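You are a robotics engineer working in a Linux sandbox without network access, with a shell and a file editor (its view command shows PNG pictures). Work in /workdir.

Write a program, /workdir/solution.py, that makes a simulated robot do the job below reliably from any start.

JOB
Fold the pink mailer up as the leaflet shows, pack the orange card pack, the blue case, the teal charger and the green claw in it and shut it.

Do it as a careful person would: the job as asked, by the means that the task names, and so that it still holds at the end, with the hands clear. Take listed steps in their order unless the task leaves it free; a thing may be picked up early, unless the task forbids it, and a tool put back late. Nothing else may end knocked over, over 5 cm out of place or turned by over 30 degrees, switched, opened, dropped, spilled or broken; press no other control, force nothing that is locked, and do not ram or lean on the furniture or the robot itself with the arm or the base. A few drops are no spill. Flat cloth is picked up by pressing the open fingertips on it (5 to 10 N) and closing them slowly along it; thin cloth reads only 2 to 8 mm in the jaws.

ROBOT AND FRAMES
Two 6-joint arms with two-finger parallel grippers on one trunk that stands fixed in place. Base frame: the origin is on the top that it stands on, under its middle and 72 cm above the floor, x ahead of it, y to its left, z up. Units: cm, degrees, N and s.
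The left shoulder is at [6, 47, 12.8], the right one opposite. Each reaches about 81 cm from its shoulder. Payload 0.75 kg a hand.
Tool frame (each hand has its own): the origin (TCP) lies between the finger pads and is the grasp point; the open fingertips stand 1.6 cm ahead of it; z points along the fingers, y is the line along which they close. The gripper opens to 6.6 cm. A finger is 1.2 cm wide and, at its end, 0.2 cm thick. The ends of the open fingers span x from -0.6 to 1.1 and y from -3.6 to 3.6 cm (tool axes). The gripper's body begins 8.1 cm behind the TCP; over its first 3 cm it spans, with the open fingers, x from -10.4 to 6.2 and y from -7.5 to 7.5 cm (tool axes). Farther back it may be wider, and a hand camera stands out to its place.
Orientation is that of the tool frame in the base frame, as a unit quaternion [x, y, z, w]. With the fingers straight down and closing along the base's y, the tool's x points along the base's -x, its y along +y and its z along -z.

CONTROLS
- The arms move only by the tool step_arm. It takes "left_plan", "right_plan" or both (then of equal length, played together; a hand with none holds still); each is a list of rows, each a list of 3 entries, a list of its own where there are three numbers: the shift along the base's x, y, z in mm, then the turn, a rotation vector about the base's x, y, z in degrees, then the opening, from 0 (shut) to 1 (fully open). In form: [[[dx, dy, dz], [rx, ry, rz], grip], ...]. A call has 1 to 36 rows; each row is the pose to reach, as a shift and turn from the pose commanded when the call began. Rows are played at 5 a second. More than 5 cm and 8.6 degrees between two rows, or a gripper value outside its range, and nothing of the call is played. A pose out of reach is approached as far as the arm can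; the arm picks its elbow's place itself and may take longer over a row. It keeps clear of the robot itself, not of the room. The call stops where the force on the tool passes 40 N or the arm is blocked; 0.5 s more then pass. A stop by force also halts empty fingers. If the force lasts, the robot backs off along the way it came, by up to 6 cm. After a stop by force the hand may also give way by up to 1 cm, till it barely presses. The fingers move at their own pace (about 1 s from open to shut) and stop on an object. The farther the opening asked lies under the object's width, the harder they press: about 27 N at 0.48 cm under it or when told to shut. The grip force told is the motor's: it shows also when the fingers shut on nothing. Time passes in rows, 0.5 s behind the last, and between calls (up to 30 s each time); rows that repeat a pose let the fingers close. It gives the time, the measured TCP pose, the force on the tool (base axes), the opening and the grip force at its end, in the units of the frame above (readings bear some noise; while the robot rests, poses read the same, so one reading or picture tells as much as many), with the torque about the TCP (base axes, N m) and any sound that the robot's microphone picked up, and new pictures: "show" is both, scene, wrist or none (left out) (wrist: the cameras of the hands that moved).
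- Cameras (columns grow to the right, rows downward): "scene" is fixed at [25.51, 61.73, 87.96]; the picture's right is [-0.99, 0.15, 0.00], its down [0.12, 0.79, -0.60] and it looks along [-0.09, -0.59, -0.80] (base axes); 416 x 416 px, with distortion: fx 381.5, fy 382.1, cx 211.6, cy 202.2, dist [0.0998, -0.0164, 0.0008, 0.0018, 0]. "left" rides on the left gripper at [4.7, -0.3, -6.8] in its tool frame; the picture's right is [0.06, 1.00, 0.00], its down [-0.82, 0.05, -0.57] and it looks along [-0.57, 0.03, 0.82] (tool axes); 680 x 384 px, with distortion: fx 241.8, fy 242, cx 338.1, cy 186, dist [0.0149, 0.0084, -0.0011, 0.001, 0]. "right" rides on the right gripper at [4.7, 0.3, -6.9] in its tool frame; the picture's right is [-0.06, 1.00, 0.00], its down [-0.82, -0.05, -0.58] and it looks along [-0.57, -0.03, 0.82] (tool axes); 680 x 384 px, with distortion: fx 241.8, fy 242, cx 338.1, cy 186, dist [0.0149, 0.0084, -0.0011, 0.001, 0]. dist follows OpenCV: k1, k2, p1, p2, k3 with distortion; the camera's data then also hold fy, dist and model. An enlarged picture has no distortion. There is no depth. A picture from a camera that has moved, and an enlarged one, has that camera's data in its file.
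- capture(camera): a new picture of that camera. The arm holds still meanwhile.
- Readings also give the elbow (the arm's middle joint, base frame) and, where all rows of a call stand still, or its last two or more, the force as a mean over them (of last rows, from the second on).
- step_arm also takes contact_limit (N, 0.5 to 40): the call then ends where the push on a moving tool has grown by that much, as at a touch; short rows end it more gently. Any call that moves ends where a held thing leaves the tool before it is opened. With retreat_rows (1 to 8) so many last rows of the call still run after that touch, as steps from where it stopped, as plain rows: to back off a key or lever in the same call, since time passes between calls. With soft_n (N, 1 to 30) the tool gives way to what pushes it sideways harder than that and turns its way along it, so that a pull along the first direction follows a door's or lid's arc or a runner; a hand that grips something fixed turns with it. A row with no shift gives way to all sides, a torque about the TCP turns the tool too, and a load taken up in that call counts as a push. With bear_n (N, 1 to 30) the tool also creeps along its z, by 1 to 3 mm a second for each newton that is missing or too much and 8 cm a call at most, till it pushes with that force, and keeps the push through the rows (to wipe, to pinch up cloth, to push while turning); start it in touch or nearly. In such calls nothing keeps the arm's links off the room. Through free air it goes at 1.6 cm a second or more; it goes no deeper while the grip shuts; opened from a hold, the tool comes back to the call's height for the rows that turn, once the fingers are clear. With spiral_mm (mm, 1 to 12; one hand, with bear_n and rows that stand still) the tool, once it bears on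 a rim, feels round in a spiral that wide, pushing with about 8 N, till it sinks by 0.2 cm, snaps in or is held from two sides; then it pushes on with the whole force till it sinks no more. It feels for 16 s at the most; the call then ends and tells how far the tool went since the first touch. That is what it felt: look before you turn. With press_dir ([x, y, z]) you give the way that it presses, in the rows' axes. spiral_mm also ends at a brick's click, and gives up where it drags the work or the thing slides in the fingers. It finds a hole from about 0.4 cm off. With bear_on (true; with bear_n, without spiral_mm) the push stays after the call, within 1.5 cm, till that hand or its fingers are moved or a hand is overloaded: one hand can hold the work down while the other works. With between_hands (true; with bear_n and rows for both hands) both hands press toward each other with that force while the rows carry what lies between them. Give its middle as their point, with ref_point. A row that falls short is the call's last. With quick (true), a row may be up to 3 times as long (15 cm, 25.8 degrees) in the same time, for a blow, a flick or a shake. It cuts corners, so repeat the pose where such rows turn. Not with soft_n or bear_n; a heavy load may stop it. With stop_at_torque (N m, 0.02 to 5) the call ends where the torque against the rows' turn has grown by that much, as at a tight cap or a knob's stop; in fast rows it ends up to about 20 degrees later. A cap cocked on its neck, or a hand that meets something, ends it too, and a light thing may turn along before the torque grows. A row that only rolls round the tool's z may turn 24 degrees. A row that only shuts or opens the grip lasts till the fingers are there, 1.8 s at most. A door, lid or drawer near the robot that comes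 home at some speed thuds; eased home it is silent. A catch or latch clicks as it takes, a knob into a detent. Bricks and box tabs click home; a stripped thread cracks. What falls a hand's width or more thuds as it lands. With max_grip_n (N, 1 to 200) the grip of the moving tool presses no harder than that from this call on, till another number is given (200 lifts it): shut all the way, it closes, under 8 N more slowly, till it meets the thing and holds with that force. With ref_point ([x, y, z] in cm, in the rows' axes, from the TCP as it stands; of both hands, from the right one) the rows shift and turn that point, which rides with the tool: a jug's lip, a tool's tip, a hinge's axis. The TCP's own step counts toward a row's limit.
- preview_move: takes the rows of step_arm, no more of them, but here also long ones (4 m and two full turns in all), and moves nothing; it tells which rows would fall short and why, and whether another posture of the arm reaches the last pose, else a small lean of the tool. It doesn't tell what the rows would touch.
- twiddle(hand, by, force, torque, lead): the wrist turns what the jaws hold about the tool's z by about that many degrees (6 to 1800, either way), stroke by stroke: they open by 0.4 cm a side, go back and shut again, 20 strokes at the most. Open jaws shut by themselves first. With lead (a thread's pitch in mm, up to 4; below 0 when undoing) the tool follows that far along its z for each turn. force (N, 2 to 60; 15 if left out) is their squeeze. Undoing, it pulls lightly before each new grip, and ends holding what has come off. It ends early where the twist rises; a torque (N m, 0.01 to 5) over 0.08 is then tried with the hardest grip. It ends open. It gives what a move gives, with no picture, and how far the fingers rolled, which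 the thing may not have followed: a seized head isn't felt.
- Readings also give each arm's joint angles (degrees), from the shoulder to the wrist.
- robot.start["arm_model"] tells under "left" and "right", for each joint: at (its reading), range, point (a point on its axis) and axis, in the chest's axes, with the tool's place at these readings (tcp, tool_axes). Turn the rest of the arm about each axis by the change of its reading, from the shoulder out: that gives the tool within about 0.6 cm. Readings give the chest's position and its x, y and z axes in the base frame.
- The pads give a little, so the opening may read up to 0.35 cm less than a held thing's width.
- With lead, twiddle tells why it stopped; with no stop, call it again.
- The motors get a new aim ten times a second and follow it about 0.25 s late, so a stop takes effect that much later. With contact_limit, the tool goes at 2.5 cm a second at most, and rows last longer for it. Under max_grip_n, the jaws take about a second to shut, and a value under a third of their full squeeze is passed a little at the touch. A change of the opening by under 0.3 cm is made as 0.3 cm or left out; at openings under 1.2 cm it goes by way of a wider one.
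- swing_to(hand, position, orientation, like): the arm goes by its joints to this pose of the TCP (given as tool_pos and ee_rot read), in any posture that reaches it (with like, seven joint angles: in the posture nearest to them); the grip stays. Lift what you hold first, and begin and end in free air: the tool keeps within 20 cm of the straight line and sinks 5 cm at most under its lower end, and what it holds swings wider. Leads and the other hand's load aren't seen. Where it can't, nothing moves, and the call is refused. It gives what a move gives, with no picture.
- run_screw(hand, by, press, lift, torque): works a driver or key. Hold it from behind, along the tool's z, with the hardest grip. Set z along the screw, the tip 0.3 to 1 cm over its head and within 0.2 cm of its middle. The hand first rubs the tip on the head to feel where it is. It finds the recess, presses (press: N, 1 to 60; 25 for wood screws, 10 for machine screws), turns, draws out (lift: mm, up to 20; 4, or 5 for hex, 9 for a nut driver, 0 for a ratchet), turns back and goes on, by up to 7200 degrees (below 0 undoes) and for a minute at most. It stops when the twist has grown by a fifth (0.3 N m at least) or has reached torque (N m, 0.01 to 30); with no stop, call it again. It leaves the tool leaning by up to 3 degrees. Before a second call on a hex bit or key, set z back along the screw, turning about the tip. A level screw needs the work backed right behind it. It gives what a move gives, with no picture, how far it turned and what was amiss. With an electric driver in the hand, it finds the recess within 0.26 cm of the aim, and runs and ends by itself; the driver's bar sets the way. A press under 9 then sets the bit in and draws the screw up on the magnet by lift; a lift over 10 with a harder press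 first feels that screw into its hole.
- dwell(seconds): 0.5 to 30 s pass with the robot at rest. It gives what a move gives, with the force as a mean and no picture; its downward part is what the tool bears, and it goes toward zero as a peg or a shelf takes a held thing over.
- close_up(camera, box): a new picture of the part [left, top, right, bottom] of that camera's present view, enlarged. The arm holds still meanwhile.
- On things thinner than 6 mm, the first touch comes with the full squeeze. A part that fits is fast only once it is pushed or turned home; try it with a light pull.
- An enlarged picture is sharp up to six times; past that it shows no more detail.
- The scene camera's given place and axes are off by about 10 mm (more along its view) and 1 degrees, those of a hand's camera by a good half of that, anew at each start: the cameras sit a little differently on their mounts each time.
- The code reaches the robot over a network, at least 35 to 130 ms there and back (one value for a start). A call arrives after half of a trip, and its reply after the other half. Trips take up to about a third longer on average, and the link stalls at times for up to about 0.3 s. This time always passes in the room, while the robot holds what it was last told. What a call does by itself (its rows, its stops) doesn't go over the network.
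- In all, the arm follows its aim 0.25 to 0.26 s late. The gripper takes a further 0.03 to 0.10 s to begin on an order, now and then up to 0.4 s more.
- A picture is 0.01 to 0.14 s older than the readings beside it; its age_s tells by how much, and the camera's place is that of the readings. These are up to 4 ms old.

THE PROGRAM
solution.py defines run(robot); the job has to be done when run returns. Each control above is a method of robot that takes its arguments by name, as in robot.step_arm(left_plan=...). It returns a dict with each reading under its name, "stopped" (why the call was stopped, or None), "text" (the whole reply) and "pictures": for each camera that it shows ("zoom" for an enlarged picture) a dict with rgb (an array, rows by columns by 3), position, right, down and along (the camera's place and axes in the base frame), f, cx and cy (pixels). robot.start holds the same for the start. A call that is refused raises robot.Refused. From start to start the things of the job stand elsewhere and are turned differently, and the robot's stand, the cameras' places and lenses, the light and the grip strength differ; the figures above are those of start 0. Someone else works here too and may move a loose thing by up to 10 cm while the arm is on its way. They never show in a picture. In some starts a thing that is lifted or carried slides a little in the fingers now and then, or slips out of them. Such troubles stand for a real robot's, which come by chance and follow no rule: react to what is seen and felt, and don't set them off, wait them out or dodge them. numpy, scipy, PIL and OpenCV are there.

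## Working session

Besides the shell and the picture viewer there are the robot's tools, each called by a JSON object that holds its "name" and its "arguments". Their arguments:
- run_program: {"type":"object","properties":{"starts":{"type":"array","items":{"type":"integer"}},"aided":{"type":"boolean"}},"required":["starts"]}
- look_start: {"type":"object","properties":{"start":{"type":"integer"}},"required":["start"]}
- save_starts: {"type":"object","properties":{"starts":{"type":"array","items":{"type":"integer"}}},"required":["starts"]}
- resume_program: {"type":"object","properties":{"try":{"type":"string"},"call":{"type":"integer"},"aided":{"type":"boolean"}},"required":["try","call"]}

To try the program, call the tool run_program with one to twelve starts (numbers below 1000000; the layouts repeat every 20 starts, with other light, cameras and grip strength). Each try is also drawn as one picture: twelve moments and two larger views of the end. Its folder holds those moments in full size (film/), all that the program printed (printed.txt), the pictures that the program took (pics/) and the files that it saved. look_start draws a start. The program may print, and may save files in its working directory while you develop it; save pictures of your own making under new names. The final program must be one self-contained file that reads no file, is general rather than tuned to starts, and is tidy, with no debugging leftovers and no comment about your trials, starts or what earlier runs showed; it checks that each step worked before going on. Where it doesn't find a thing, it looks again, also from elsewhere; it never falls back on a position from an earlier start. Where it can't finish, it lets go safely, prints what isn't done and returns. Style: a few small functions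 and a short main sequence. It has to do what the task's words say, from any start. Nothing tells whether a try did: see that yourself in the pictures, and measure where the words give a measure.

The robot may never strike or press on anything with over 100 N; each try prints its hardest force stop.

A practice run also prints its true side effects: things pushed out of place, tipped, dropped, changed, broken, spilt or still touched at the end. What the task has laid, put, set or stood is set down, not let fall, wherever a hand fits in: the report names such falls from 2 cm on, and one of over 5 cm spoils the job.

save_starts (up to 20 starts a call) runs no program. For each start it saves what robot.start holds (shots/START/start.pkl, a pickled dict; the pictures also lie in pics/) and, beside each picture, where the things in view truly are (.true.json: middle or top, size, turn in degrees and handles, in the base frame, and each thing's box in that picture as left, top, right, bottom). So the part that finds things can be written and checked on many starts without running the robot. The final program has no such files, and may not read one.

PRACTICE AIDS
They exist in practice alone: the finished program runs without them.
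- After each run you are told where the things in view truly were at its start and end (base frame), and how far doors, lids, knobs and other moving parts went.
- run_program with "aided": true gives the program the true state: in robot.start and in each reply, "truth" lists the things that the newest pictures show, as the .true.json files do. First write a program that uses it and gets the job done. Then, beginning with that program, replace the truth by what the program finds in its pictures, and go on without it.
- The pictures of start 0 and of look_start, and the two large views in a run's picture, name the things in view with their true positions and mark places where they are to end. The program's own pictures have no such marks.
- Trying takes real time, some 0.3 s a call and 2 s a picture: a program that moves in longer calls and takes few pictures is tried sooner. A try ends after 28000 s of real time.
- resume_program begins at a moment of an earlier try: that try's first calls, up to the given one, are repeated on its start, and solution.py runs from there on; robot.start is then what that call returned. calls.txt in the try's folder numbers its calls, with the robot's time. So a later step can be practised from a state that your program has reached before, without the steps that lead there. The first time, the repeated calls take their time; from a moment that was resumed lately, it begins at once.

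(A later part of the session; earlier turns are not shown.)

{"name": "run_program", "arguments": {"starts": [100,101,103,105,106,107,109,110,111,112,113,117], "aided": true}}

```text
start 100: the program ran to its end; ended at 1787 s after 714 calls; force stops 1, the hardest at 40 N; side effects: none; picture: runs/048_start100/film.png
truly, at the start (base frame, cm): pink mailer middle [19.2, -2.0, 0.2], turned 53.0 degrees; orange card pack middle [7.5, 32.5, 1.6], turned 94.0 degrees; pink mailer inside top [18.9, -1.8, 0.3], turned 53.0 degrees; blue case middle [16.2, 32.9, 1.6], turned 84.0 degrees; teal charger middle [30.9, 32.7, 1.7], turned 170.0 degrees; green claw middle [23.5, 32.0, 2.4], turned 98.0 degrees; pink mailer right front ear middle [35.1, 2.8, 0.2], turned to -0.0 degrees (shut 90.0, open 0.0); pink mailer right outer wall middle [27.8, 9.1, 0.2], turned to 0.0 degrees (shut 90.0, open 0.0); pink mailer front wall middle [27.0, -8.0, 0.2], turned to 0.0 degrees (shut 90.0, open 0.0); pink mailer right wall top middle [29.9, 11.8, 0.2], turned to 0.0 degrees (shut 90.0, open 0.0); pink mailer right inner wall middle [32.0, 14.6, 0.2], turned to 0.0 degrees (shut 90.0, open 0.0); pink mailer right back ear middle [19.8, 14.5, 0.2], turned to 0.0 degrees (shut 90.0, open 0.0); pink mailer back wall middle [11.4, 3.9, 0.2], turned to -0.0 degrees (shut 90.0, open 0.0); pink mailer left front ear middle [18.7, -18.6, 0.2], turned to -0.0 degrees (shut 90.0, open 0.0); pink mailer left outer wall middle [10.7, -13.2, 0.2], turned to 0.0 degrees (shut 90.0, open 0.0); pink mailer right lid wing middle [11.0, 19.4, 0.2], turned to 0.0 degrees (shut 90.0, open 0.0)
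truly, at the end (base frame, cm): small work board middle [19.0, 32.5, 0.3], turned 90.0 degrees; pink mailer right front ear middle [26.8, 16.5, 3.2], turned to 89.6 degrees (shut 90.0, open 0.0); pink mailer right wall top middle [23.7, 14.5, 6.5], turned to 90.7 degrees (shut 90.0, open 0.0); pink mailer right outer wall middle [23.5, 14.8, 3.3], turned to 89.6 degrees (shut 90.0, open 0.0); pink mailer right inner wall middle [23.9, 14.2, 3.3], turned to 88.7 degrees (shut 90.0, open 0.0); pink mailer right lid wing middle [24.2, 13.8, 3.9], turned to 92.5 degrees (shut 90.0, open 0.0); pink mailer front wall middle [35.1, 9.4, 3.3], turned to 89.2 degrees (shut 90.0, open 0.0); pink mailer tuck flap middle [34.8, 9.3, 3.2], turned to 88.8 degrees (shut 90.0, open 0.0)
truly, parts that move: pink mailer right front ear turns from 90 (shut) to 0 (open) degrees: -0 at the start, -29.9 to 149.4 on the way, 89.6 at the end; pink mailer right outer wall turns from 90 (shut) to 0 (open) degrees: 0 at the start, 0 to 90.4 on the way, 89.6 at the end; pink mailer front wall turns from 90 (shut) to 0 (open) degrees: 0 at the start, 0 to 147.6 on the way, 89.2 at the end; pink mailer right wall top turns from 90 (shut) to 0 (open) degrees: 0 at the start, 0 to 99.1 on the way, 90.7 at the end; pink mailer right inner wall turns from 90 (shut) to 0 (open) degrees: 0 at the start, 0 to 111 on the way, 88.7 at the end; pink mailer right back ear turns from 90 (shut) to 0 (open) degrees: 0 at the start, 0 to 152.2 on the way, 89.6 at the end; pink mailer back wall turns from 90 (shut) to 0 (open) degrees: -0 at the start, -0.1 to 91.2 on the way, 91.2 at the end; pink mailer left front ear turns from 90 (shut) to 0 (open) degrees: -0 at the start, -29.9 to 151.6 on the way, 89.6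 at the end

start 101: the program ran to its end; ended at 1975 s after 768 calls; force stops 0; side effects: none; picture: runs/048_start101/film.png
truly, at the start (base frame, cm): pink mailer middle [21.5, -15.3, 0.2], turned 46.0 degrees; orange card pack middle [35.4, 17.7, 1.6], turned 49.0 degrees; pink mailer inside top [21.2, -15.0, 0.3], turned 46.0 degrees; blue case middle [41.7, 11.8, 1.6], turned 39.0 degrees; teal charger middle [52.0, 1.3, 1.7], turned 125.0 degrees; green claw middle [46.3, 6.0, 2.4], turned 53.0 degrees; small work board middle [43.5, 9.5, 0.3], turned 45.0 degrees; pink mailer right front ear middle [37.8, -12.4, 0.2], turned to -0.0 degrees (shut 90.0, open 0.0); pink mailer right outer wall middle [31.2, -5.2, 0.2], turned to 0.0 degrees (shut 90.0, open 0.0); pink mailer front wall middle [28.5, -22.1, 0.2], turned to 0.0 degrees (shut 90.0, open 0.0); pink mailer right wall top middle [33.7, -2.7, 0.2], turned to 0.0 degrees (shut 90.0, open 0.0); pink mailer right inner wall middle [36.1, -0.3, 0.2], turned to 0.0 degrees (shut 90.0, open 0.0); pink mailer right back ear middle [23.9, 1.1, 0.2], turned to 0.0 degrees (shut 90.0, open 0.0); pink mailer back wall middle [14.4, -8.4, 0.2], turned to -0.0 degrees (shut 90.0, open 0.0); pink mailer right lid wing middle [15.8, 7.1, 0.2], turned to 0.0 degrees (shut 90.0, open 0.0); pink mailer left front ear middle [19.0, -31.7, 0.2], turned to -0.0 degrees (shut 90.0, open 0.0)
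truly, at the end (base frame, cm): pink mailer inside top [30.6, -16.8, 0.3], turned 47.0 degrees; pink mailer left front ear middle [26.4, -27.3, 3.2], turned to 89.6 degrees (shut 90.0, open 0.0); pink mailer left wall top middle [23.7, -24.8, 6.5], turned to 82.4 degrees (shut 90.0, open 0.0); pink mailer left lid wing middle [24.3, -24.2, 3.9], turned to 90.4 degrees (shut 90.0, open 0.0); pink mailer left outer wall middle [23.5, -25.1, 3.3], turned to 89.6 degrees (shut 90.0, open 0.0); pink mailer left inner wall middle [24.0, -24.5, 3.4], turned to 96.9 degrees (shut 90.0, open 0.0); pink mailer front wall middle [35.8, -21.7, 3.3], turned to 89.2 degrees (shut 90.0, open 0.0); pink mailer tuck flap middle [35.6, -21.5, 3.2], turned to 88.8 degrees (shut 90.0, open 0.0); pink mailer lid middle [30.9, -17.1, 6.2], turned to 90.8 degrees (shut 90.0, open 0.0); pink mailer back wall middle [26.1, -12.6, 3.3], turned to 91.2 degrees (shut 90.0, open 0.0); pink mailer right front ear middle [40.7, -11.9, 3.2], turned to 89.6 degrees (shut 90.0, open 0.0); pink mailer right wall top middle [38.0, -9.4, 6.5], turned to 83.4 degrees (shut 90.0, open 0.0); pink mailer right lid wing middle [37.5, -10.1, 3.9], turned to 91.0 degrees (shut 90.0, open 0.0); pink mailer right inner wall middle [37.8, -9.7, 3.4], turned to 95.9 degrees (shut 90.0, open 0.0); pink mailer right outer wall middle [38.3, -9.2, 3.3], turned to 89.6 degrees (shut 90.0, open 0.0)
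truly, parts that move: pink mailer right front ear turns from 90 (shut) to 0 (open) degrees: -0 at the start, -27.9 to 153.4 on the way, 89.6 at the end; pink mailer right outer wall turns from 90 (shut) to 0 (open) degrees: 0 at the start, 0 to 90.1 on the way, 89.6 at the end; pink mailer front wall turns from 90 (shut) to 0 (open) degrees: 0 at the start, 0 to 146.5 on the way, 89.2 at the end; pink mailer right wall top turns from 90 (shut) to 0 (open) degrees: 0 at the start, 0 to 92 on the way, 83.4 at the end; pink mailer right inner wall turns from 90 (shut) to 0 (open) degrees: 0 at the start, 0 to 112.6 on the way, 95.9 at the end; pink mailer right back ear turns from 90 (shut) to 0 (open) degrees: 0 at the start, 0 to 151 on the way, 89.6 at the end; pink mailer back wall turns from 90 (shut) to 0 (open) degrees: -0 at the start, -0.1 to 91.2 on the way, 91.2 at the end; pink mailer right lid wing turns from 90 (shut) to 0 (open) degrees: 0 at the start, 0 to 155.3 on the way, 91 at the end

start 103: the program ran to its end; ended at 1797 s after 726 calls; force stops 2, the hardest at 40 N; side effects: none; picture: runs/048_start103/film.png
truly, at the start (base frame, cm): pink mailer middle [18.5, -7.8, 0.2], turned 113.0 degrees; orange card pack middle [2.5, 27.5, 1.6], turned 94.0 degrees; blue case middle [11.1, 27.9, 1.6], turned 84.0 degrees; teal charger middle [25.9, 27.7, 1.7], turned 170.0 degrees; green claw middle [18.5, 27.0, 2.4], turned 98.0 degrees; pink mailer left inner wall middle [26.7, -27.0, 0.2], turned to 0.0 degrees (shut 90.0, open 0.0); pink mailer left wall top middle [25.4, -23.8, 0.2], turned to 0.0 degrees (shut 90.0, open 0.0); pink mailer left outer wall middle [24.0, -20.6, 0.2], turned to 0.0 degrees (shut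 90.0, open 0.0); pink mailer left front ear middle [32.7, -16.4, 0.2], turned to -0.0 degrees (shut 90.0, open 0.0); small work board middle [14.0, 27.5, 0.3], turned 90.0 degrees; pink mailer left back ear middle [14.9, -24.0, 0.2], turned to 0.0 degrees (shut 90.0, open 0.0); pink mailer left lid wing middle [5.2, -26.5, 0.2], turned to 0.0 degrees (shut 90.0, open 0.0)
truly, at the end (base frame, cm): pink mailer middle [22.2, -25.8, 0.2], turned 0.0 degrees; pink mailer front wall middle [22.2, -32.5, 3.3], turned to 89.3 degrees (shut 90.0, open 0.0); pink mailer tuck flap middle [22.2, -32.1, 3.2], turned to 88.4 degrees (shut 90.0, open 0.0); pink mailer right front ear middle [32.7, -29.5, 3.2], turned to 89.6 degrees (shut 90.0, open 0.0); pink mailer right wall top middle [32.7, -25.8, 6.5], turned to 83.4 degrees (shut 90.0, open 0.0); pink mailer lid middle [22.2, -25.7, 6.2], turned to 91.2 degrees (shut 90.0, open 0.0); pink mailer right lid wing middle [31.9, -25.8, 3.9], turned to 90.4 degrees (shut 90.0, open 0.0); pink mailer right inner wall middle [32.4, -25.8, 3.4], turned to 95.9 degrees (shut 90.0, open 0.0); pink mailer right outer wall middle [33.1, -25.8, 3.3], turned to 89.6 degrees (shut 90.0, open 0.0); pink mailer left wall top middle [11.7, -25.7, 6.5], turned to 87.5 degrees (shut 90.0, open 0.0); pink mailer left lid wing middle [12.5, -25.7, 3.9], turned to 89.1 degrees (shut 90.0, open 0.0); pink mailer left inner wall middle [12.1, -25.7, 3.4], turned to 91.9 degrees (shut 90.0, open 0.0); small work board middle [14.0, 27.5, 0.3], turned 90.0 degrees; pink mailer left outer wall middle [11.4, -25.7, 3.3], turned to 89.6 degrees (shut 90.0, open 0.0); pink mailer back wall middle [22.2, -19.2, 3.3], turned to 90.9 degrees (shut 90.0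, open 0.0)
truly, parts that move: pink mailer left inner wall turns from 90 (shut) to 0 (open) degrees: 0 at the start, 0 to 110.7 on the way, 91.9 at the end; pink mailer left wall top turns from 90 (shut) to 0 (open) degrees: 0 at the start, -0.1 to 99.3 on the way, 87.5 at the end; pink mailer left outer wall turns from 90 (shut) to 0 (open) degrees: 0 at the start, 0 to 90.3 on the way, 89.6 at the end; pink mailer left front ear turns from 90 (shut) to 0 (open) degrees: -0 at the start, -24.3 to 151 on the way, 89.6 at the end; pink mailer left back ear turns from 90 (shut) to 0 (open) degrees: 0 at the start, 0 to 152.2 on the way, 89.6 at the end; pink mailer left lid wing turns from 90 (shut) to 0 (open) degrees: 0 at the start, 0 to 150.3 on the way, 89.1 at the end; pink mailer right front ear turns from 90 (shut) to 0 (open) degrees: -0 at the start, -24.3 to 151.8 on the way, 89.6 at the end; pink mailer front wall turns from 90 (shut) to 0 (open) degrees: 0 at the start, 0 to 145.2 on the way, 89.3 at the end

start 105: the program ran to its end; ended at 1959 s after 739 calls; force stops 0; side effects: none; picture: runs/048_start105/film.png
truly, at the start (base frame, cm): pink mailer middle [17.8, -19.4, 0.2], turned 64.0 degrees; orange card pack middle [32.4, 13.5, 1.6], turned 47.0 degrees; pink mailer inside top [17.5, -19.2, 0.3], turned 64.0 degrees; blue case middle [38.6, 7.4, 1.6], turned 37.0 degrees; teal charger middle [48.5, -3.4, 1.7], turned 123.0 degrees; green claw middle [42.9, 1.5, 2.4], turned 51.0 degrees; small work board middle [40.2, 5.1, 0.3], turned 43.0 degrees; pink mailer right inner wall middle [26.8, -0.5, 0.2], turned to 0.0 degrees (shut 90.0, open 0.0); pink mailer right wall top middle [25.4, -3.6, 0.2], turned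 to 0.0 degrees (shut 90.0, open 0.0); pink mailer front wall middle [26.7, -23.6, 0.2], turned to 0.0 degrees (shut 90.0, open 0.0); pink mailer right outer wall middle [23.9, -6.8, 0.2], turned to 0.0 degrees (shut 90.0, open 0.0); pink mailer right front ear middle [32.4, -11.4, 0.2], turned to -0.0 degrees (shut 90.0, open 0.0); pink mailer right back ear middle [14.9, -3.1, 0.2], turned to 0.0 degrees (shut 90.0, open 0.0); pink mailer left front ear middle [20.8, -35.7, 0.2], turned to -0.0 degrees (shut 90.0, open 0.0); pink mailer left outer wall middle [11.8, -32.0, 0.2], turned to 0.0 degrees (shut 90.0, open 0.0); pink mailer right lid wing middle [5.3, -0.1, 0.2], turned to 0.0 degrees (shut 90.0, open 0.0)
truly, at the end (base frame, cm): pink mailer middle [28.7, -18.1, 0.2], turned 43.0 degrees; pink mailer left wall top middle [21.0, -25.3, 6.5], turned to 83.7 degrees (shut 90.0, open 0.0); pink mailer left lid wing middle [21.6, -24.8, 3.9], turned to 89.1 degrees (shut 90.0, open 0.0); pink mailer front wall middle [33.3, -23.0, 3.3], turned to 89.2 degrees (shut 90.0, open 0.0); pink mailer left outer wall middle [20.8, -25.5, 3.3], turned to 89.6 degrees (shut 90.0, open 0.0); pink mailer left inner wall middle [21.3, -25.0, 3.4], turned to 95.6 degrees (shut 90.0, open 0.0); pink mailer tuck flap middle [33.1, -22.8, 3.2], turned to 88.8 degrees (shut 90.0, open 0.0); pink mailer lid middle [28.7, -18.1, 6.2], turned to 90.8 degrees (shut 90.0, open 0.0); pink mailer back wall middle [24.2, -13.3, 3.3], turned to 91.2 degrees (shut 90.0, open 0.0); pink mailer right wall top middle [36.4, -11.0, 6.4], turned to 92.1 degrees (shut 90.0, open 0.0); pink mailer right lid wing middle [35.8, -11.6, 3.9], turned to 91.7 degrees (shut 90.0, open 0.0); pink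 mailer right inner wall middle [36.1, -11.2, 3.3], turned to 87.3 degrees (shut 90.0, open 0.0); pink mailer right outer wall middle [36.7, -10.8, 3.3], turned to 89.6 degrees (shut 90.0, open 0.0)
truly, parts that move: pink mailer right inner wall turns from 90 (shut) to 0 (open) degrees: 0 at the start, 0 to 105.5 on the way, 87.3 at the end; pink mailer right wall top turns from 90 (shut) to 0 (open) degrees: 0 at the start, -0.2 to 95.3 on the way, 92.1 at the end; pink mailer front wall turns from 90 (shut) to 0 (open) degrees: 0 at the start, 0 to 148.3 on the way, 89.2 at the end; pink mailer right outer wall turns from 90 (shut) to 0 (open) degrees: 0 at the start, 0 to 89.8 on the way, 89.6 at the end; pink mailer right front ear turns from 90 (shut) to 0 (open) degrees: -0 at the start, -33.5 to 156.7 on the way, 89.6 at the end; pink mailer right back ear turns from 90 (shut) to 0 (open) degrees: 0 at the start, 0 to 150.8 on the way, 89.6 at the end; pink mailer left front ear turns from 90 (shut) to 0 (open) degrees: -0 at the start, -33.5 to 154 on the way, 89.6 at the end; pink mailer left outer wall turns from 90 (shut) to 0 (open) degrees: 0 at the start, 0 to 90 on the way, 89.6 at the end

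start 106: the program ran to its end; ended at 2143 s after 829 calls; force stops 3, the hardest at 40 N; side effects: none; picture: runs/048_start106/film.png
truly, at the start (base frame, cm): pink mailer middle [20.0, -19.4, 0.2], turned 7.0 degrees; orange card pack middle [35.4, 17.7, 1.6], turned 49.0 degrees; pink mailer inside top [20.0, -19.0, 0.3], turned 7.0 degrees; blue case middle [41.7, 11.8, 1.6], turned 39.0 degrees; teal charger middle [52.0, 1.3, 1.7], turned 125.0 degrees; green claw middle [46.3, 6.0, 2.4], turned 53.0 degrees; pink mailer right wall top middle [37.4, -17.2, 0.2], turned to 0.0 degrees (shut 90.0, open 0.0); pink mailer right outer wall middle [33.9, -17.7, 0.2], turned to 0.0 degrees (shut 90.0, open 0.0); pink mailer right inner wall middle [40.8, -16.8, 0.2], turned to 0.0 degrees (shut 90.0, open 0.0); pink mailer right front ear middle [34.6, -27.3, 0.2], turned to -0.0 degrees (shut 90.0, open 0.0); pink mailer right back ear middle [32.2, -8.1, 0.2], turned to 0.0 degrees (shut 90.0, open 0.0); pink mailer right lid wing middle [29.6, 1.6, 0.2], turned to 0.0 degrees (shut 90.0, open 0.0); small work board middle [43.5, 9.5, 0.3], turned 45.0 degrees; pink mailer front wall middle [21.2, -29.1, 0.2], turned to 0.0 degrees (shut 90.0, open 0.0); pink mailer back wall middle [18.8, -9.6, 0.2], turned to -0.0 degrees (shut 90.0, open 0.0); pink mailer tuck flap middle [16.5, 9.2, 0.2], turned to -0.0 degrees (shut 90.0, open 0.0)
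truly, at the end (base frame, cm): pink mailer inside top [31.4, -12.7, 0.3], turned 47.0 degrees; pink mailer left wall top middle [24.5, -20.6, 6.5], turned to 82.1 degrees (shut 90.0, open 0.0); pink mailer left outer wall middle [24.2, -20.9, 3.3], turned to 89.6 degrees (shut 90.0, open 0.0); pink mailer left lid wing middle [25.1, -20.0, 3.9], turned to 90.2 degrees (shut 90.0, open 0.0); pink mailer left inner wall middle [24.7, -20.3, 3.4], turned to 97.2 degrees (shut 90.0, open 0.0); pink mailer front wall middle [36.5, -17.5, 3.3], turned to 89.2 degrees (shut 90.0, open 0.0); pink mailer tuck flap middle [36.3, -17.3, 3.2], turned to 88.8 degrees (shut 90.0, open 0.0); pink mailer lid middle [31.7, -12.9, 6.2], turned to 90.8 degrees (shut 90.0, open 0.0); pink mailer back wall middle [26.9, -8.4, 3.3], turned to 91.2 degrees (shut 90.0, open 0.0)
truly, parts that move: pink mailer right wall top turns from 90 (shut) to 0 (open) degrees: 0 at the start, -0.2 to 99.2 on the way, 89.8 at the end; pink mailer right outer wall turns from 90 (shut) to 0 (open) degrees: 0 at the start, 0 to 90.4 on the way, 89.6 at the end; pink mailer right inner wall turns from 90 (shut) to 0 (open) degrees: 0 at the start, 0 to 111 on the way, 89.6 at the end; pink mailer right front ear turns from 90 (shut) to 0 (open) degrees: -0 at the start, -33.1 to 153.5 on the way, 89.6 at the end; pink mailer right back ear turns from 90 (shut) to 0 (open) degrees: 0 at the start, 0 to 151.7 on the way, 89.6 at the end; pink mailer right lid wing turns from 90 (shut) to 0 (open) degrees: 0 at the start, 0 to 158.5 on the way, 93.5 at the end; pink mailer front wall turns from 90 (shut) to 0 (open) degrees: 0 at the start, 0 to 148.3 on the way, 89.2 at the end; pink mailer back wall turns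 from 90 (shut) to 0 (open) degrees: -0 at the start, -0.1 to 91.2 on the way, 91.2 at the end

start 107: the program ran to its end; ended at 1855 s after 716 calls; force stops 0; side effects: none; picture: runs/048_start107/film.png
truly, at the start (base frame, cm): pink mailer middle [23.7, -21.4, 0.2], turned 74.0 degrees; orange card pack middle [35.1, 16.3, 1.6], turned 52.0 degrees; pink mailer inside top [23.3, -21.3, 0.3], turned 74.0 degrees; blue case middle [41.8, 10.8, 1.6], turned 42.0 degrees; teal charger middle [52.6, 0.8, 1.7], turned 128.0 degrees; green claw middle [46.6, 5.2, 2.4], turned 56.0 degrees; small work board middle [43.6, 8.6, 0.3], turned 48.0 degrees; pink mailer right inner wall middle [29.6, -1.3, 0.2], turned to 0.0 degrees (shut 90.0, open 0.0); pink mailer right wall top middle [28.6, -4.6, 0.2], turned to 0.0 degrees (shut 90.0, open 0.0); pink mailer front wall middle [33.1, -24.1, 0.2], turned to 0.0 degrees (shut 90.0, open 0.0); pink mailer right front ear middle [36.8, -11.2, 0.2], turned to -0.0 degrees (shut 90.0, open 0.0); pink mailer right outer wall middle [27.7, -7.9, 0.2], turned to 0.0 degrees (shut 90.0, open 0.0); pink mailer back wall middle [14.3, -18.6, 0.2], turned to -0.0 degrees (shut 90.0, open 0.0); pink mailer left front ear middle [29.2, -37.0, 0.2], turned to -0.0 degrees (shut 90.0, open 0.0); pink mailer left outer wall middle [19.8, -34.8, 0.2], turned to 0.0 degrees (shut 90.0, open 0.0); pink mailer left wall top middle [18.8, -38.2, 0.2], turned to 0.0 degrees (shut 90.0, open 0.0)
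truly, at the end (base frame, cm): pink mailer inside top [30.9, -15.2, 0.3], turned 49.0 degrees; pink mailer left wall top middle [24.3, -23.3, 6.5], turned to 87.8 degrees (shut 90.0, open 0.0); pink mailer left outer wall middle [24.1, -23.6, 3.3], turned to 89.6 degrees (shut 90.0, open 0.0); pink mailer left lid wing middle [24.9, -22.7, 3.9], turned to 90.9 degrees (shut 90.0, open 0.0); pink mailer left inner wall middle [24.6, -23.0, 3.4], turned to 91.6 degrees (shut 90.0, open 0.0); pink mailer front wall middle [36.3, -19.8, 3.3], turned to 89.2 degrees (shut 90.0, open 0.0); pink mailer tuck flap middle [36.1, -19.6, 3.2], turned to 88.8 degrees (shut 90.0, open 0.0); pink mailer lid middle [31.2, -15.4, 6.2], turned to 90.8 degrees (shut 90.0, open 0.0); pink mailer back wall middle [26.3, -11.1, 3.3], turned to 91.2 degrees (shut 90.0, open 0.0); pink mailer right wall top middle [38.2, -7.5, 6.5], turned to 81.2 degrees (shut 90.0, open 0.0); pink mailer right lid wing middle [37.6, -8.2, 3.9], turned to 91.4 degrees (shut 90.0, open 0.0)
truly, parts that move: pink mailer right inner wall turns from 90 (shut) to 0 (open) degrees: 0 at the start, 0 to 110.4 on the way, 98.1 at the end; pink mailer right wall top turns from 90 (shut) to 0 (open) degrees: 0 at the start, 0 to 98.9 on the way, 81.2 at the end; pink mailer front wall turns from 90 (shut) to 0 (open) degrees: 0 at the start, 0 to 146.9 on the way, 89.2 at the end; pink mailer right front ear turns from 90 (shut) to 0 (open) degrees: -0 at the start, -27.9 to 151.4 on the way, 89.6 at the end; pink mailer right outer wall turns from 90 (shut) to 0 (open) degrees: 0 at the start, 0 to 90.4 on the way, 89.6 at the end; pink mailer back wall turns from 90 (shut) to 0 (open) degrees: -0 at the start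, -0.1 to 91.2 on the way, 91.2 at the end; pink mailer left front ear turns from 90 (shut) to 0 (open) degrees: -0 at the start, -27.9 to 153.8 on the way, 89.6 at the end; pink mailer left outer wall turns from 90 (shut) to 0 (open) degrees: 0 at the start, 0 to 90.4 on the way, 89.6 at the end

start 109: the program ran to its end; ended at 2022 s after 787 calls; force stops 1, the hardest at 40 N; side effects: none; picture: runs/048_start109/film.png
truly, at the start (base frame, cm): pink mailer middle [14.2, -24.0, 0.2], turned 58.0 degrees; orange card pack middle [31.8, 14.1, 1.6], turned 49.0 degrees; pink mailer inside top [13.9, -23.8, 0.3], turned 58.0 degrees; blue case middle [38.2, 8.3, 1.6], turned 39.0 degrees; teal charger middle [48.5, -2.2, 1.7], turned 125.0 degrees; green claw middle [42.8, 2.5, 2.4], turned 53.0 degrees; small work board middle [40.0, 6.0, 0.3], turned 45.0 degrees; pink mailer right inner wall middle [25.3, -6.2, 0.2], turned to 0.0 degrees (shut 90.0, open 0.0); pink mailer right wall top middle [23.5, -9.1, 0.2], turned to 0.0 degrees (shut 90.0, open 0.0); pink mailer right outer wall middle [21.6, -12.1, 0.2], turned to 0.0 degrees (shut 90.0, open 0.0); pink mailer front wall middle [22.5, -29.1, 0.2], turned to 0.0 degrees (shut 90.0, open 0.0); pink mailer right front ear middle [29.6, -17.6, 0.2], turned to -0.0 degrees (shut 90.0, open 0.0); pink mailer right back ear middle [13.2, -7.4, 0.2], turned to 0.0 degrees (shut 90.0, open 0.0); pink mailer left front ear middle [15.3, -40.5, 0.2], turned to -0.0 degrees (shut 90.0, open 0.0); pink mailer right lid wing middle [4.0, -3.4, 0.2], turned to 0.0 degrees (shut 90.0, open 0.0); pink mailer left outer wall middle [6.8, -35.9, 0.2], turned to 0.0 degrees (shut 90.0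, open 0.0)
truly, at the end (base frame, cm): pink mailer middle [17.3, 3.1, 0.2], turned -52.0 degrees; orange card pack middle [14.3, 8.5, 1.3], turned -147.0 degrees; pink mailer inside top [17.6, 3.3, 0.3], turned -52.0 degrees; blue case middle [22.1, -1.5, 1.3], turned -139.0 degrees; teal charger middle [17.6, 5.5, 1.4], turned -56.0 degrees; green claw middle [38.1, 7.3, 2.4], turned 49.0 degrees; pink mailer left lid wing middle [15.3, 16.8, 13.1], turned to 0.1 degrees (shut 90.0, open 0.0); pink mailer tuck flap middle [22.7, 7.3, 22.2], turned to 0.1 degrees (shut 90.0, open 0.0); pink mailer lid middle [22.6, 7.2, 13.0], turned to -0.1 degrees (shut 90.0, open 0.0)
truly, parts that move: pink mailer right inner wall turns from 90 (shut) to 0 (open) degrees: 0 at the start, 0 to 110.1 on the way, 92.3 at the end; pink mailer right wall top turns from 90 (shut) to 0 (open) degrees: 0 at the start, -0.2 to 98.2 on the way, 87 at the end; pink mailer right outer wall turns from 90 (shut) to 0 (open) degrees: 0 at the start, -0.1 to 90 on the way, 89.6 at the end; pink mailer front wall turns from 90 (shut) to 0 (open) degrees: 0 at the start, 0 to 147.5 on the way, 91.2 at the end; pink mailer right front ear turns from 90 (shut) to 0 (open) degrees: -0 at the start, -29.8 to 157.6 on the way, 89.6 at the end; pink mailer right back ear turns from 90 (shut) to 0 (open) degrees: 0 at the start, 0 to 148.7 on the way, 89.6 at the end; pink mailer left front ear turns from 90 (shut) to 0 (open) degrees: -0 at the start, -29.8 to 146.5 on the way, 89.6 at the end; pink mailer right lid wing turns from 90 (shut) to 0 (open) degrees: 0 at the start, 0 to 0.4 on the way, 0.2 at the end
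Stopped: packing the green claw did not work. Not done: pack the green claw, shut the mailer.

start 110: the program ran to its end; ended at 1659 s after 671 calls; force stops 0; side effects: none; picture: runs/048_start110/film.png
truly, at the start (base frame, cm): pink mailer middle [20.0, -2.3, 0.2], turned 107.0 degrees; orange card pack middle [7.5, 32.5, 1.6], turned 94.0 degrees; pink mailer inside top [19.6, -2.4, 0.3], turned 107.0 degrees; blue case middle [16.1, 32.9, 1.6], turned 84.0 degrees; teal charger middle [30.9, 32.7, 1.7], turned 170.0 degrees; green claw middle [23.5, 32.0, 2.4], turned 98.0 degrees; small work board middle [19.0, 32.5, 0.3], turned 90.0 degrees; pink mailer left inner wall middle [26.0, -22.3, 0.2], turned to 0.0 degrees (shut 90.0, open 0.0); pink mailer left wall top middle [25.0, -19.0, 0.2], turned to 0.0 degrees (shut 90.0, open 0.0); pink mailer right front ear middle [25.3, 13.4, 0.2], turned to -0.0 degrees (shut 90.0, open 0.0); pink mailer right inner wall middle [13.9, 17.7, 0.2], turned to 0.0 degrees (shut 90.0, open 0.0); pink mailer left outer wall middle [24.0, -15.7, 0.2], turned to 0.0 degrees (shut 90.0, open 0.0); pink mailer left front ear middle [33.1, -12.4, 0.2], turned to -0.0 degrees (shut 90.0, open 0.0); pink mailer right wall top middle [14.9, 14.4, 0.2], turned to 0.0 degrees (shut 90.0, open 0.0); pink mailer right outer wall middle [15.9, 11.1, 0.2], turned to 0.0 degrees (shut 90.0, open 0.0); pink mailer left back ear middle [14.6, -18.0, 0.2], turned to 0.0 degrees (shut 90.0, open 0.0)
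truly, at the end (base frame, cm): small work board middle [19.0, 32.5, 0.3], turned 90.0 degrees; pink mailer left wall top middle [33.3, -8.2, 6.5], turned to 83.7 degrees (shut 90.0, open 0.0); pink mailer right wall top middle [21.4, 9.2, 6.5], turned to 83.1 degrees (shut 90.0, open 0.0); pink mailer left outer wall middle [33.5, -8.5, 3.3], turned to 89.6 degrees (shut 90.0, open 0.0); pink mailer left inner wall middle [33.1, -7.9, 3.4], turned to 95.6 degrees (shut 90.0, open 0.0); pink mailer right outer wall middle [21.2, 9.4, 3.3], turned to 89.6 degrees (shut 90.0, open 0.0); pink mailer left lid wing middle [32.9, -7.5, 3.9], turned to 89.1 degrees (shut 90.0, open 0.0)
truly, parts that move: pink mailer left inner wall turns from 90 (shut) to 0 (open) degrees: 0 at the start, 0 to 110.5 on the way, 95.6 at the end; pink mailer left wall top turns from 90 (shut) to 0 (open) degrees: 0 at the start, 0 to 98.6 on the way, 83.7 at the end; pink mailer right front ear turns from 90 (shut) to 0 (open) degrees: -0 at the start, -28.7 to 153.6 on the way, 89.6 at the end; pink mailer right inner wall turns from 90 (shut) to 0 (open) degrees: 0 at the start, 0 to 109.6 on the way, 96.2 at the end; pink mailer left outer wall turns from 90 (shut) to 0 (open) degrees: 0 at the start, 0 to 90.1 on the way, 89.6 at the end; pink mailer left front ear turns from 90 (shut) to 0 (open) degrees: -0 at the start, -28.7 to 156.2 on the way, 89.6 at the end; pink mailer right wall top turns from 90 (shut) to 0 (open) degrees: 0 at the start, -0.4 to 98.9 on the way, 83.1 at the end; pink mailer right outer wall turns from 90 (shut) to 0 (open) degrees: 0 at the start, 0 to 90.4 on the way, 89.6 at the end

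start 111: the program ran to its end; ended at 1992 s after 743 calls; force stops 0; side effects: none; picture: runs/048_start111/film.png
truly, at the start (base frame, cm): pink mailer middle [22.4, -18.0, 0.2], turned 71.0 degrees; orange card pack middle [36.2, 16.5, 1.6], turned 49.0 degrees; pink mailer inside top [22.0, -17.8, 0.3], turned 71.0 degrees; blue case middle [42.6, 10.7, 1.6], turned 39.0 degrees; teal charger middle [52.9, 0.2, 1.7], turned 125.0 degrees; green claw middle [47.2, 4.9, 2.4], turned 53.0 degrees; pink mailer front wall middle [31.6, -21.2, 0.2], turned to 0.0 degrees (shut 90.0, open 0.0); pink mailer right front ear middle [36.0, -8.5, 0.2], turned to -0.0 degrees (shut 90.0, open 0.0); small work board middle [44.4, 8.4, 0.3], turned 45.0 degrees; pink mailer right inner wall middle [29.4, 1.8, 0.2], turned to 0.0 degrees (shut 90.0, open 0.0); pink mailer right outer wall middle [27.1, -4.8, 0.2], turned to 0.0 degrees (shut 90.0, open 0.0); pink mailer right wall top middle [28.2, -1.5, 0.2], turned to 0.0 degrees (shut 90.0, open 0.0); pink mailer back wall middle [13.2, -14.7, 0.2], turned to -0.0 degrees (shut 90.0, open 0.0); pink mailer left front ear middle [27.1, -33.9, 0.2], turned to -0.0 degrees (shut 90.0, open 0.0); pink mailer right back ear middle [17.8, -2.0, 0.2], turned to 0.0 degrees (shut 90.0, open 0.0); pink mailer left outer wall middle [17.8, -31.2, 0.2], turned to 0.0 degrees (shut 90.0, open 0.0)
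truly, at the end (base frame, cm): pink mailer inside top [32.6, -16.2, 0.3], turned 52.0 degrees; pink mailer left wall top middle [26.5, -24.7, 6.5], turned to 82.1 degrees (shut 90.0, open 0.0); pink mailer left outer wall middle [26.3, -25.0, 3.3], turned to 89.6 degrees (shut 90.0, open 0.0); pink mailer left lid wing middle [27.1, -24.0, 3.9], turned to 92.9 degrees (shut 90.0, open 0.0); pink mailer left inner wall middle [26.7, -24.4, 3.4], turned to 97.1 degrees (shut 90.0, open 0.0); pink mailer front wall middle [38.2, -20.6, 3.3], turned to 89.2 degrees (shut 90.0, open 0.0); pink mailer tuck flap middle [38.0, -20.4, 3.2], turned to 88.8 degrees (shut 90.0, open 0.0); pink mailer lid middle [32.9, -16.4, 6.2], turned to 90.8 degrees (shut 90.0, open 0.0); pink mailer back wall middle [27.7, -12.4, 3.3], turned to 91.2 degrees (shut 90.0, open 0.0); pink mailer right wall top middle [39.4, -8.1, 6.5], turned to 81.8 degrees (shut 90.0, open 0.0); pink mailer right lid wing middle [39.0, -8.8, 3.9], turned to 89.1 degrees (shut 90.0, open 0.0); pink mailer right inner wall middle [39.2, -8.4, 3.4], turned to 97.5 degrees (shut 90.0, open 0.0)
truly, parts that move: pink mailer front wall turns from 90 (shut) to 0 (open) degrees: 0 at the start, 0 to 146.6 on the way, 89.2 at the end; pink mailer right front ear turns from 90 (shut) to 0 (open) degrees: -0 at the start, -27.9 to 155.7 on the way, 89.6 at the end; pink mailer right inner wall turns from 90 (shut) to 0 (open) degrees: 0 at the start, 0 to 109.7 on the way, 97.5 at the end; pink mailer right outer wall turns from 90 (shut) to 0 (open) degrees: 0 at the start, 0 to 90 on the way, 89.6 at the end; pink mailer right wall top turns from 90 (shut) to 0 (open) degrees: 0 at the start, -0.1 to 98.6 on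 the way, 81.8 at the end; pink mailer back wall turns from 90 (shut) to 0 (open) degrees: -0 at the start, -0.1 to 91.2 on the way, 91.2 at the end; pink mailer left front ear turns from 90 (shut) to 0 (open) degrees: -0 at the start, -27.9 to 157.5 on the way, 89.6 at the end; pink mailer right back ear turns from 90 (shut) to 0 (open) degrees: 0 at the start, 0 to 151.2 on the way, 89.6 at the end

start 112: the program ran to its end; ended at 1680 s after 678 calls; force stops 0; side effects: none; picture: runs/048_start112/film.png
truly, at the start (base frame, cm): pink mailer middle [27.8, -3.7, 0.2], turned 85.0 degrees; orange card pack middle [7.5, 31.7, 1.6], turned 96.0 degrees; pink mailer inside top [27.4, -3.6, 0.3], turned 85.0 degrees; blue case middle [16.2, 32.4, 1.6], turned 86.0 degrees; teal charger middle [30.9, 32.7, 1.7], turned 172.0 degrees; green claw middle [23.6, 31.7, 2.4], turned 100.0 degrees; small work board middle [19.0, 32.1, 0.3], turned 92.0 degrees; pink mailer left inner wall middle [25.8, -24.5, 0.2], turned to 0.0 degrees (shut 90.0, open 0.0); pink mailer left front ear middle [36.1, -18.0, 0.2], turned to -0.0 degrees (shut 90.0, open 0.0); pink mailer left wall top middle [26.1, -21.1, 0.2], turned to 0.0 degrees (shut 90.0, open 0.0); pink mailer left outer wall middle [26.4, -17.6, 0.2], turned to 0.0 degrees (shut 90.0, open 0.0); pink mailer right inner wall middle [29.8, 17.2, 0.2], turned to 0.0 degrees (shut 90.0, open 0.0); pink mailer right wall top middle [29.4, 13.8, 0.2], turned to 0.0 degrees (shut 90.0, open 0.0); pink mailer right outer wall middle [29.1, 10.3, 0.2], turned to 0.0 degrees (shut 90.0, open 0.0); pink mailer right back ear middle [19.4, 10.7, 0.2], turned to 0.0 degrees (shut 90.0, open 0.0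); pink mailer left back ear middle [16.9, -16.2, 0.2], turned to 0.0 degrees (shut 90.0, open 0.0)
truly, at the end (base frame, cm): pink mailer middle [27.9, 5.5, 0.2], turned 127.0 degrees; small work board middle [19.0, 32.1, 0.3], turned 92.0 degrees; pink mailer right front ear middle [24.4, 16.1, 3.2], turned to 89.6 degrees (shut 90.0, open 0.0); pink mailer right wall top middle [21.5, 13.9, 6.4], turned to 93.1 degrees (shut 90.0, open 0.0); pink mailer right outer wall middle [21.3, 14.1, 3.3], turned to 89.6 degrees (shut 90.0, open 0.0); pink mailer right lid wing middle [22.0, 13.2, 3.9], turned to 90.3 degrees (shut 90.0, open 0.0); pink mailer right inner wall middle [21.7, 13.5, 3.3], turned to 86.3 degrees (shut 90.0, open 0.0); pink mailer front wall middle [33.2, 9.6, 3.3], turned to 89.2 degrees (shut 90.0, open 0.0); pink mailer tuck flap middle [33.0, 9.4, 3.2], turned to 88.8 degrees (shut 90.0, open 0.0)
truly, parts that move: pink mailer left inner wall turns from 90 (shut) to 0 (open) degrees: 0 at the start, 0 to 109.2 on the way, 96.6 at the end; pink mailer left front ear turns from 90 (shut) to 0 (open) degrees: -0 at the start, -28.9 to 148.9 on the way, 89.6 at the end; pink mailer left wall top turns from 90 (shut) to 0 (open) degrees: 0 at the start, -0.2 to 98.7 on the way, 82.7 at the end; pink mailer left outer wall turns from 90 (shut) to 0 (open) degrees: 0 at the start, 0 to 89.9 on the way, 89.6 at the end; pink mailer right inner wall turns from 90 (shut) to 0 (open) degrees: 0 at the start, 0 to 110.5 on the way, 86.3 at the end; pink mailer right wall top turns from 90 (shut) to 0 (open) degrees: 0 at the start, 0 to 98.6 on the way, 93.1 at the end; pink mailer right outer wall turns from 90 (shut) to 0 (open) degrees: 0 at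 the start, 0 to 90 on the way, 89.6 at the end; pink mailer right back ear turns from 90 (shut) to 0 (open) degrees: 0 at the start, 0 to 151.1 on the way, 89.6 at the end

start 113: the program ran to its end; ended at 1832 s after 730 calls; force stops 0; side effects: none; picture: runs/048_start113/film.png
truly, at the start (base frame, cm): pink mailer middle [24.0, -19.3, 0.2], turned 50.0 degrees; orange card pack middle [35.4, 17.7, 1.6], turned 49.0 degrees; pink mailer inside top [23.7, -19.0, 0.3], turned 50.0 degrees; blue case middle [41.7, 11.8, 1.6], turned 39.0 degrees; teal charger middle [52.0, 1.3, 1.7], turned 125.0 degrees; green claw middle [46.3, 6.0, 2.4], turned 53.0 degrees; pink mailer front wall middle [31.5, -25.6, 0.2], turned to 0.0 degrees (shut 90.0, open 0.0); pink mailer right front ear middle [40.1, -15.2, 0.2], turned to -0.0 degrees (shut 90.0, open 0.0); small work board middle [43.5, 9.5, 0.3], turned 45.0 degrees; pink mailer right inner wall middle [37.5, -3.3, 0.2], turned to 0.0 degrees (shut 90.0, open 0.0); pink mailer right outer wall middle [33.0, -8.6, 0.2], turned to 0.0 degrees (shut 90.0, open 0.0); pink mailer right back ear middle [25.3, -2.8, 0.2], turned to 0.0 degrees (shut 90.0, open 0.0); pink mailer right wall top middle [35.3, -5.9, 0.2], turned to 0.0 degrees (shut 90.0, open 0.0); pink mailer right lid wing middle [16.8, 2.5, 0.2], turned to 0.0 degrees (shut 90.0, open 0.0); pink mailer left front ear middle [22.7, -35.8, 0.2], turned to -0.0 degrees (shut 90.0, open 0.0); pink mailer back wall middle [16.5, -13.0, 0.2], turned to -0.0 degrees (shut 90.0, open 0.0)
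truly, at the end (base frame, cm): pink mailer middle [30.5, -11.7, 0.2], turned 51.0 degrees; pink mailer left wall top middle [23.8, -19.8, 6.5], turned to 89.0 degrees (shut 90.0, open 0.0); pink mailer left outer wall middle [23.6, -20.1, 3.3], turned to 89.6 degrees (shut 90.0, open 0.0); pink mailer left lid wing middle [24.4, -19.2, 3.9], turned to 89.4 degrees (shut 90.0, open 0.0); pink mailer left inner wall middle [24.1, -19.5, 3.4], turned to 90.4 degrees (shut 90.0, open 0.0); pink mailer front wall middle [35.7, -15.9, 3.3], turned to 89.2 degrees (shut 90.0, open 0.0); pink mailer tuck flap middle [35.4, -15.7, 3.2], turned to 88.8 degrees (shut 90.0, open 0.0); pink mailer lid middle [30.5, -11.7, 6.2], turned to 90.8 degrees (shut 90.0, open 0.0)
truly, parts that move: pink mailer front wall turns from 90 (shut) to 0 (open) degrees: 0 at the start, 0 to 147.1 on the way, 89.2 at the end; pink mailer right front ear turns from 90 (shut) to 0 (open) degrees: -0 at the start, -27.9 to 156 on the way, 89.6 at the end; pink mailer right inner wall turns from 90 (shut) to 0 (open) degrees: 0 at the start, 0 to 104.3 on the way, 92.4 at the end; pink mailer right outer wall turns from 90 (shut) to 0 (open) degrees: 0 at the start, 0 to 90.4 on the way, 89.6 at the end; pink mailer right back ear turns from 90 (shut) to 0 (open) degrees: 0 at the start, 0 to 153.1 on the way, 89.6 at the end; pink mailer right wall top turns from 90 (shut) to 0 (open) degrees: 0 at the start, 0 to 98.9 on the way, 86.9 at the end; pink mailer right lid wing turns from 90 (shut) to 0 (open) degrees: 0 at the start, -0.1 to 158.4 on the way, 90.9 at the end; pink mailer left front ear turns from 90 (shut) to 0 (open) degrees: -0 at the start, -27.9 to 150.1 on the way, 89.6 at the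 end

start 117: the program ran to its end; ended at 1792 s after 715 calls; force stops 0; side effects: none; picture: runs/048_start117/film.png
truly, at the start (base frame, cm): pink mailer middle [18.6, -19.9, 0.2], turned 31.0 degrees; orange card pack middle [35.4, 17.7, 1.6], turned 48.0 degrees; pink mailer inside top [18.4, -19.5, 0.3], turned 31.0 degrees; blue case middle [41.7, 11.7, 1.6], turned 38.0 degrees; teal charger middle [51.7, 1.0, 1.7], turned 124.0 degrees; green claw middle [46.1, 5.8, 2.4], turned 52.0 degrees; small work board middle [43.4, 9.4, 0.3], turned 44.0 degrees; pink mailer right outer wall middle [30.7, -12.8, 0.2], turned to 0.0 degrees (shut 90.0, open 0.0); pink mailer right wall top middle [33.7, -11.0, 0.2], turned to 0.0 degrees (shut 90.0, open 0.0); pink mailer right front ear middle [35.1, -21.3, 0.2], turned to -0.0 degrees (shut 90.0, open 0.0); pink mailer right back ear middle [25.3, -4.7, 0.2], turned to 0.0 degrees (shut 90.0, open 0.0); pink mailer right inner wall middle [36.6, -9.2, 0.2], turned to 0.0 degrees (shut 90.0, open 0.0); pink mailer right lid wing middle [19.0, 3.1, 0.2], turned to 0.0 degrees (shut 90.0, open 0.0); pink mailer front wall middle [23.6, -28.3, 0.2], turned to 0.0 degrees (shut 90.0, open 0.0); pink mailer back wall middle [13.6, -11.4, 0.2], turned to -0.0 degrees (shut 90.0, open 0.0); pink mailer lid middle [8.7, -3.1, 0.2], turned to 0.0 degrees (shut 90.0, open 0.0)
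truly, at the end (base frame, cm): pink mailer left front ear middle [27.4, -25.8, 3.2], turned to 89.6 degrees (shut 90.0, open 0.0); pink mailer left wall top middle [24.8, -23.1, 6.5], turned to 81.2 degrees (shut 90.0, open 0.0); pink mailer left lid wing middle [25.4, -22.6, 3.9], turned to 90.1 degrees (shut 90.0, open 0.0); pink mailer left outer wall middle [24.6, -23.3, 3.3], turned to 89.6 degrees (shut 90.0, open 0.0); pink mailer left inner wall middle [25.1, -22.8, 3.5], turned to 98.1 degrees (shut 90.0, open 0.0); pink mailer front wall middle [37.0, -20.7, 3.3], turned to 89.2 degrees (shut 90.0, open 0.0); pink mailer tuck flap middle [36.8, -20.4, 3.2], turned to 88.8 degrees (shut 90.0, open 0.0); pink mailer lid middle [32.4, -15.8, 6.2], turned to 90.8 degrees (shut 90.0, open 0.0); pink mailer back wall middle [27.8, -11.1, 3.3], turned to 91.2 degrees (shut 90.0, open 0.0); pink mailer right wall top middle [40.0, -8.6, 6.5], turned to 85.1 degrees (shut 90.0, open 0.0); pink mailer right lid wing middle [39.4, -9.2, 3.9], turned to 89.9 degrees (shut 90.0, open 0.0); pink mailer right inner wall middle [39.7, -8.8, 3.4], turned to 94.2 degrees (shut 90.0, open 0.0); pink mailer right outer wall middle [40.2, -8.3, 3.3], turned to 89.6 degrees (shut 90.0, open 0.0)
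truly, parts that move: pink mailer right outer wall turns from 90 (shut) to 0 (open) degrees: 0 at the start, 0 to 90.4 on the way, 89.6 at the end; pink mailer right wall top turns from 90 (shut) to 0 (open) degrees: 0 at the start, 0 to 99.1 on the way, 85.1 at the end; pink mailer right front ear turns from 90 (shut) to 0 (open) degrees: -0 at the start, -30.8 to 155.4 on the way, 89.6 at the end; pink mailer right back ear turns from 90 (shut) to 0 (open) degrees: 0 at the start, 0 to 153 on the way, 89.6 at the end; pink mailer right inner wall turns from 90 (shut) to 0 (open) degrees: 0 at the start, 0 to 106.6 on the way, 94.2 at the end; pink mailer right lid wing turns from 90 (shut) to 0 (open) degrees: 0 at the start, 0 to 155.1 on the way, 89.9 at the end; pink mailer front wall turns from 90 (shut) to 0 (open) degrees: 0 at the start, 0 to 147.7 on the way, 89.2 at the end; pink mailer back wall turns from 90 (shut) to 0 (open) degrees: -0 at the start, -0.1 to 91.2 on the way, 91.2 at the end
```

```bash
cd /workdir; cat no.py; for s in 100 101 103 105 106 107 109 110 111 112 113 117; do echo "== $s"; cat runs/048_start$s/printed.txt | cut -c1-200 | head -20; done
```

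```text
"""nt.py RUN.START [from [to]]: notes in short"""
import sys,re,build
lo,hi=(list(map(int,sys.argv[2:]))+[99999])[:2] if len(sys.argv)>2 else (0,99999)
o='';last={};e0=None
for l in open(build.rundir(sys.argv[1])+'/notes.txt' if sys.argv[1]!='s' else 'sim/notes.txt'):
    n,k,*w=l.split();t=''
    if k=='==': t='\n'+n+' '+' '.join(w[:-1]).split(' the ')[-1].upper()+':'
    elif k in('look','survey','GLANCE'):
        t=f' {k[0].upper()}{n}'+('' if last.get('p')and max(abs(int(a)-int(b)) for a,b in zip(last['p'],w[:3]))<2 else '(%s)'%','.join(w[:3]));last['p']=w[:3]
        if w[3:4]==['e']:
            e=list(map(float,w[4:7]));w=w[:3]+w[7:]
            if e0 is None or max(abs(e[0]-e0[0]),abs(e[1]-e0[1]),abs(e[2])/6)>.35: t+=' E%.1f,%.1f,%.0f'%tuple(e)
            e0=e0 or e
        for a in w[3:]:
            m=re.match(r'([a-z]+[+-]|fr|ba|li|tu)(-?\d+)(?:\((.*)\))?$',a) if a[:2] not in('fr','ba','li','tu','ti') else re.match(r'(..)(-?\d+)(?:\((.*)\))?$',a)
            v=int(m[2]);tr=int(m[3]) if m[3] not in('?',None) else None;old=last.get(m[1],(0,0))
            if abs(v-old[0])>6 or (tr is not None and abs(tr-old[1])>6):
                t+=f' {m[1]}={v}'+('?' if tr is None else f'({tr})' if abs(tr-v)>4 else '');last[m[1]]=v,v if tr is None else tr
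    elif k=='plan': t=f' P{w[0]}{w[1]}{w[3][1:-1]},{w[5][1:-1]}'
    elif k=='slide': t=' S(%s)'%','.join(w);last['p']=w
    elif k=='way': t=''.join(w[2:])+(f'#{w[0]}' if w[0]!='13' else '')+(f'~{w[1]}' if float(w[1])<1 else '')
    elif k=='!!': t=f' <{n} '+' '.join(w).split(': ',1)[-1][:44]+'>'
    elif k=='o': t=' {'+'|'.join(p.strip() for p in ' '.join([k]+w).split('|') if abs(float(p.split()[1]))<11 and abs(float(p.split()[2]))<7)+'}'
    elif k!='board': t=' '+' '.join([k]+w)
    if lo<=int(n)<=hi: o+=t
print(sys.argv[1],o)
== 100
== 101
== 103
== 105
== 106
== 107
== 109
Stopped: packing the green claw did not work. Not done: pack the green claw, shut the mailer.
== 110
== 111
== 112
== 113
== 117
```

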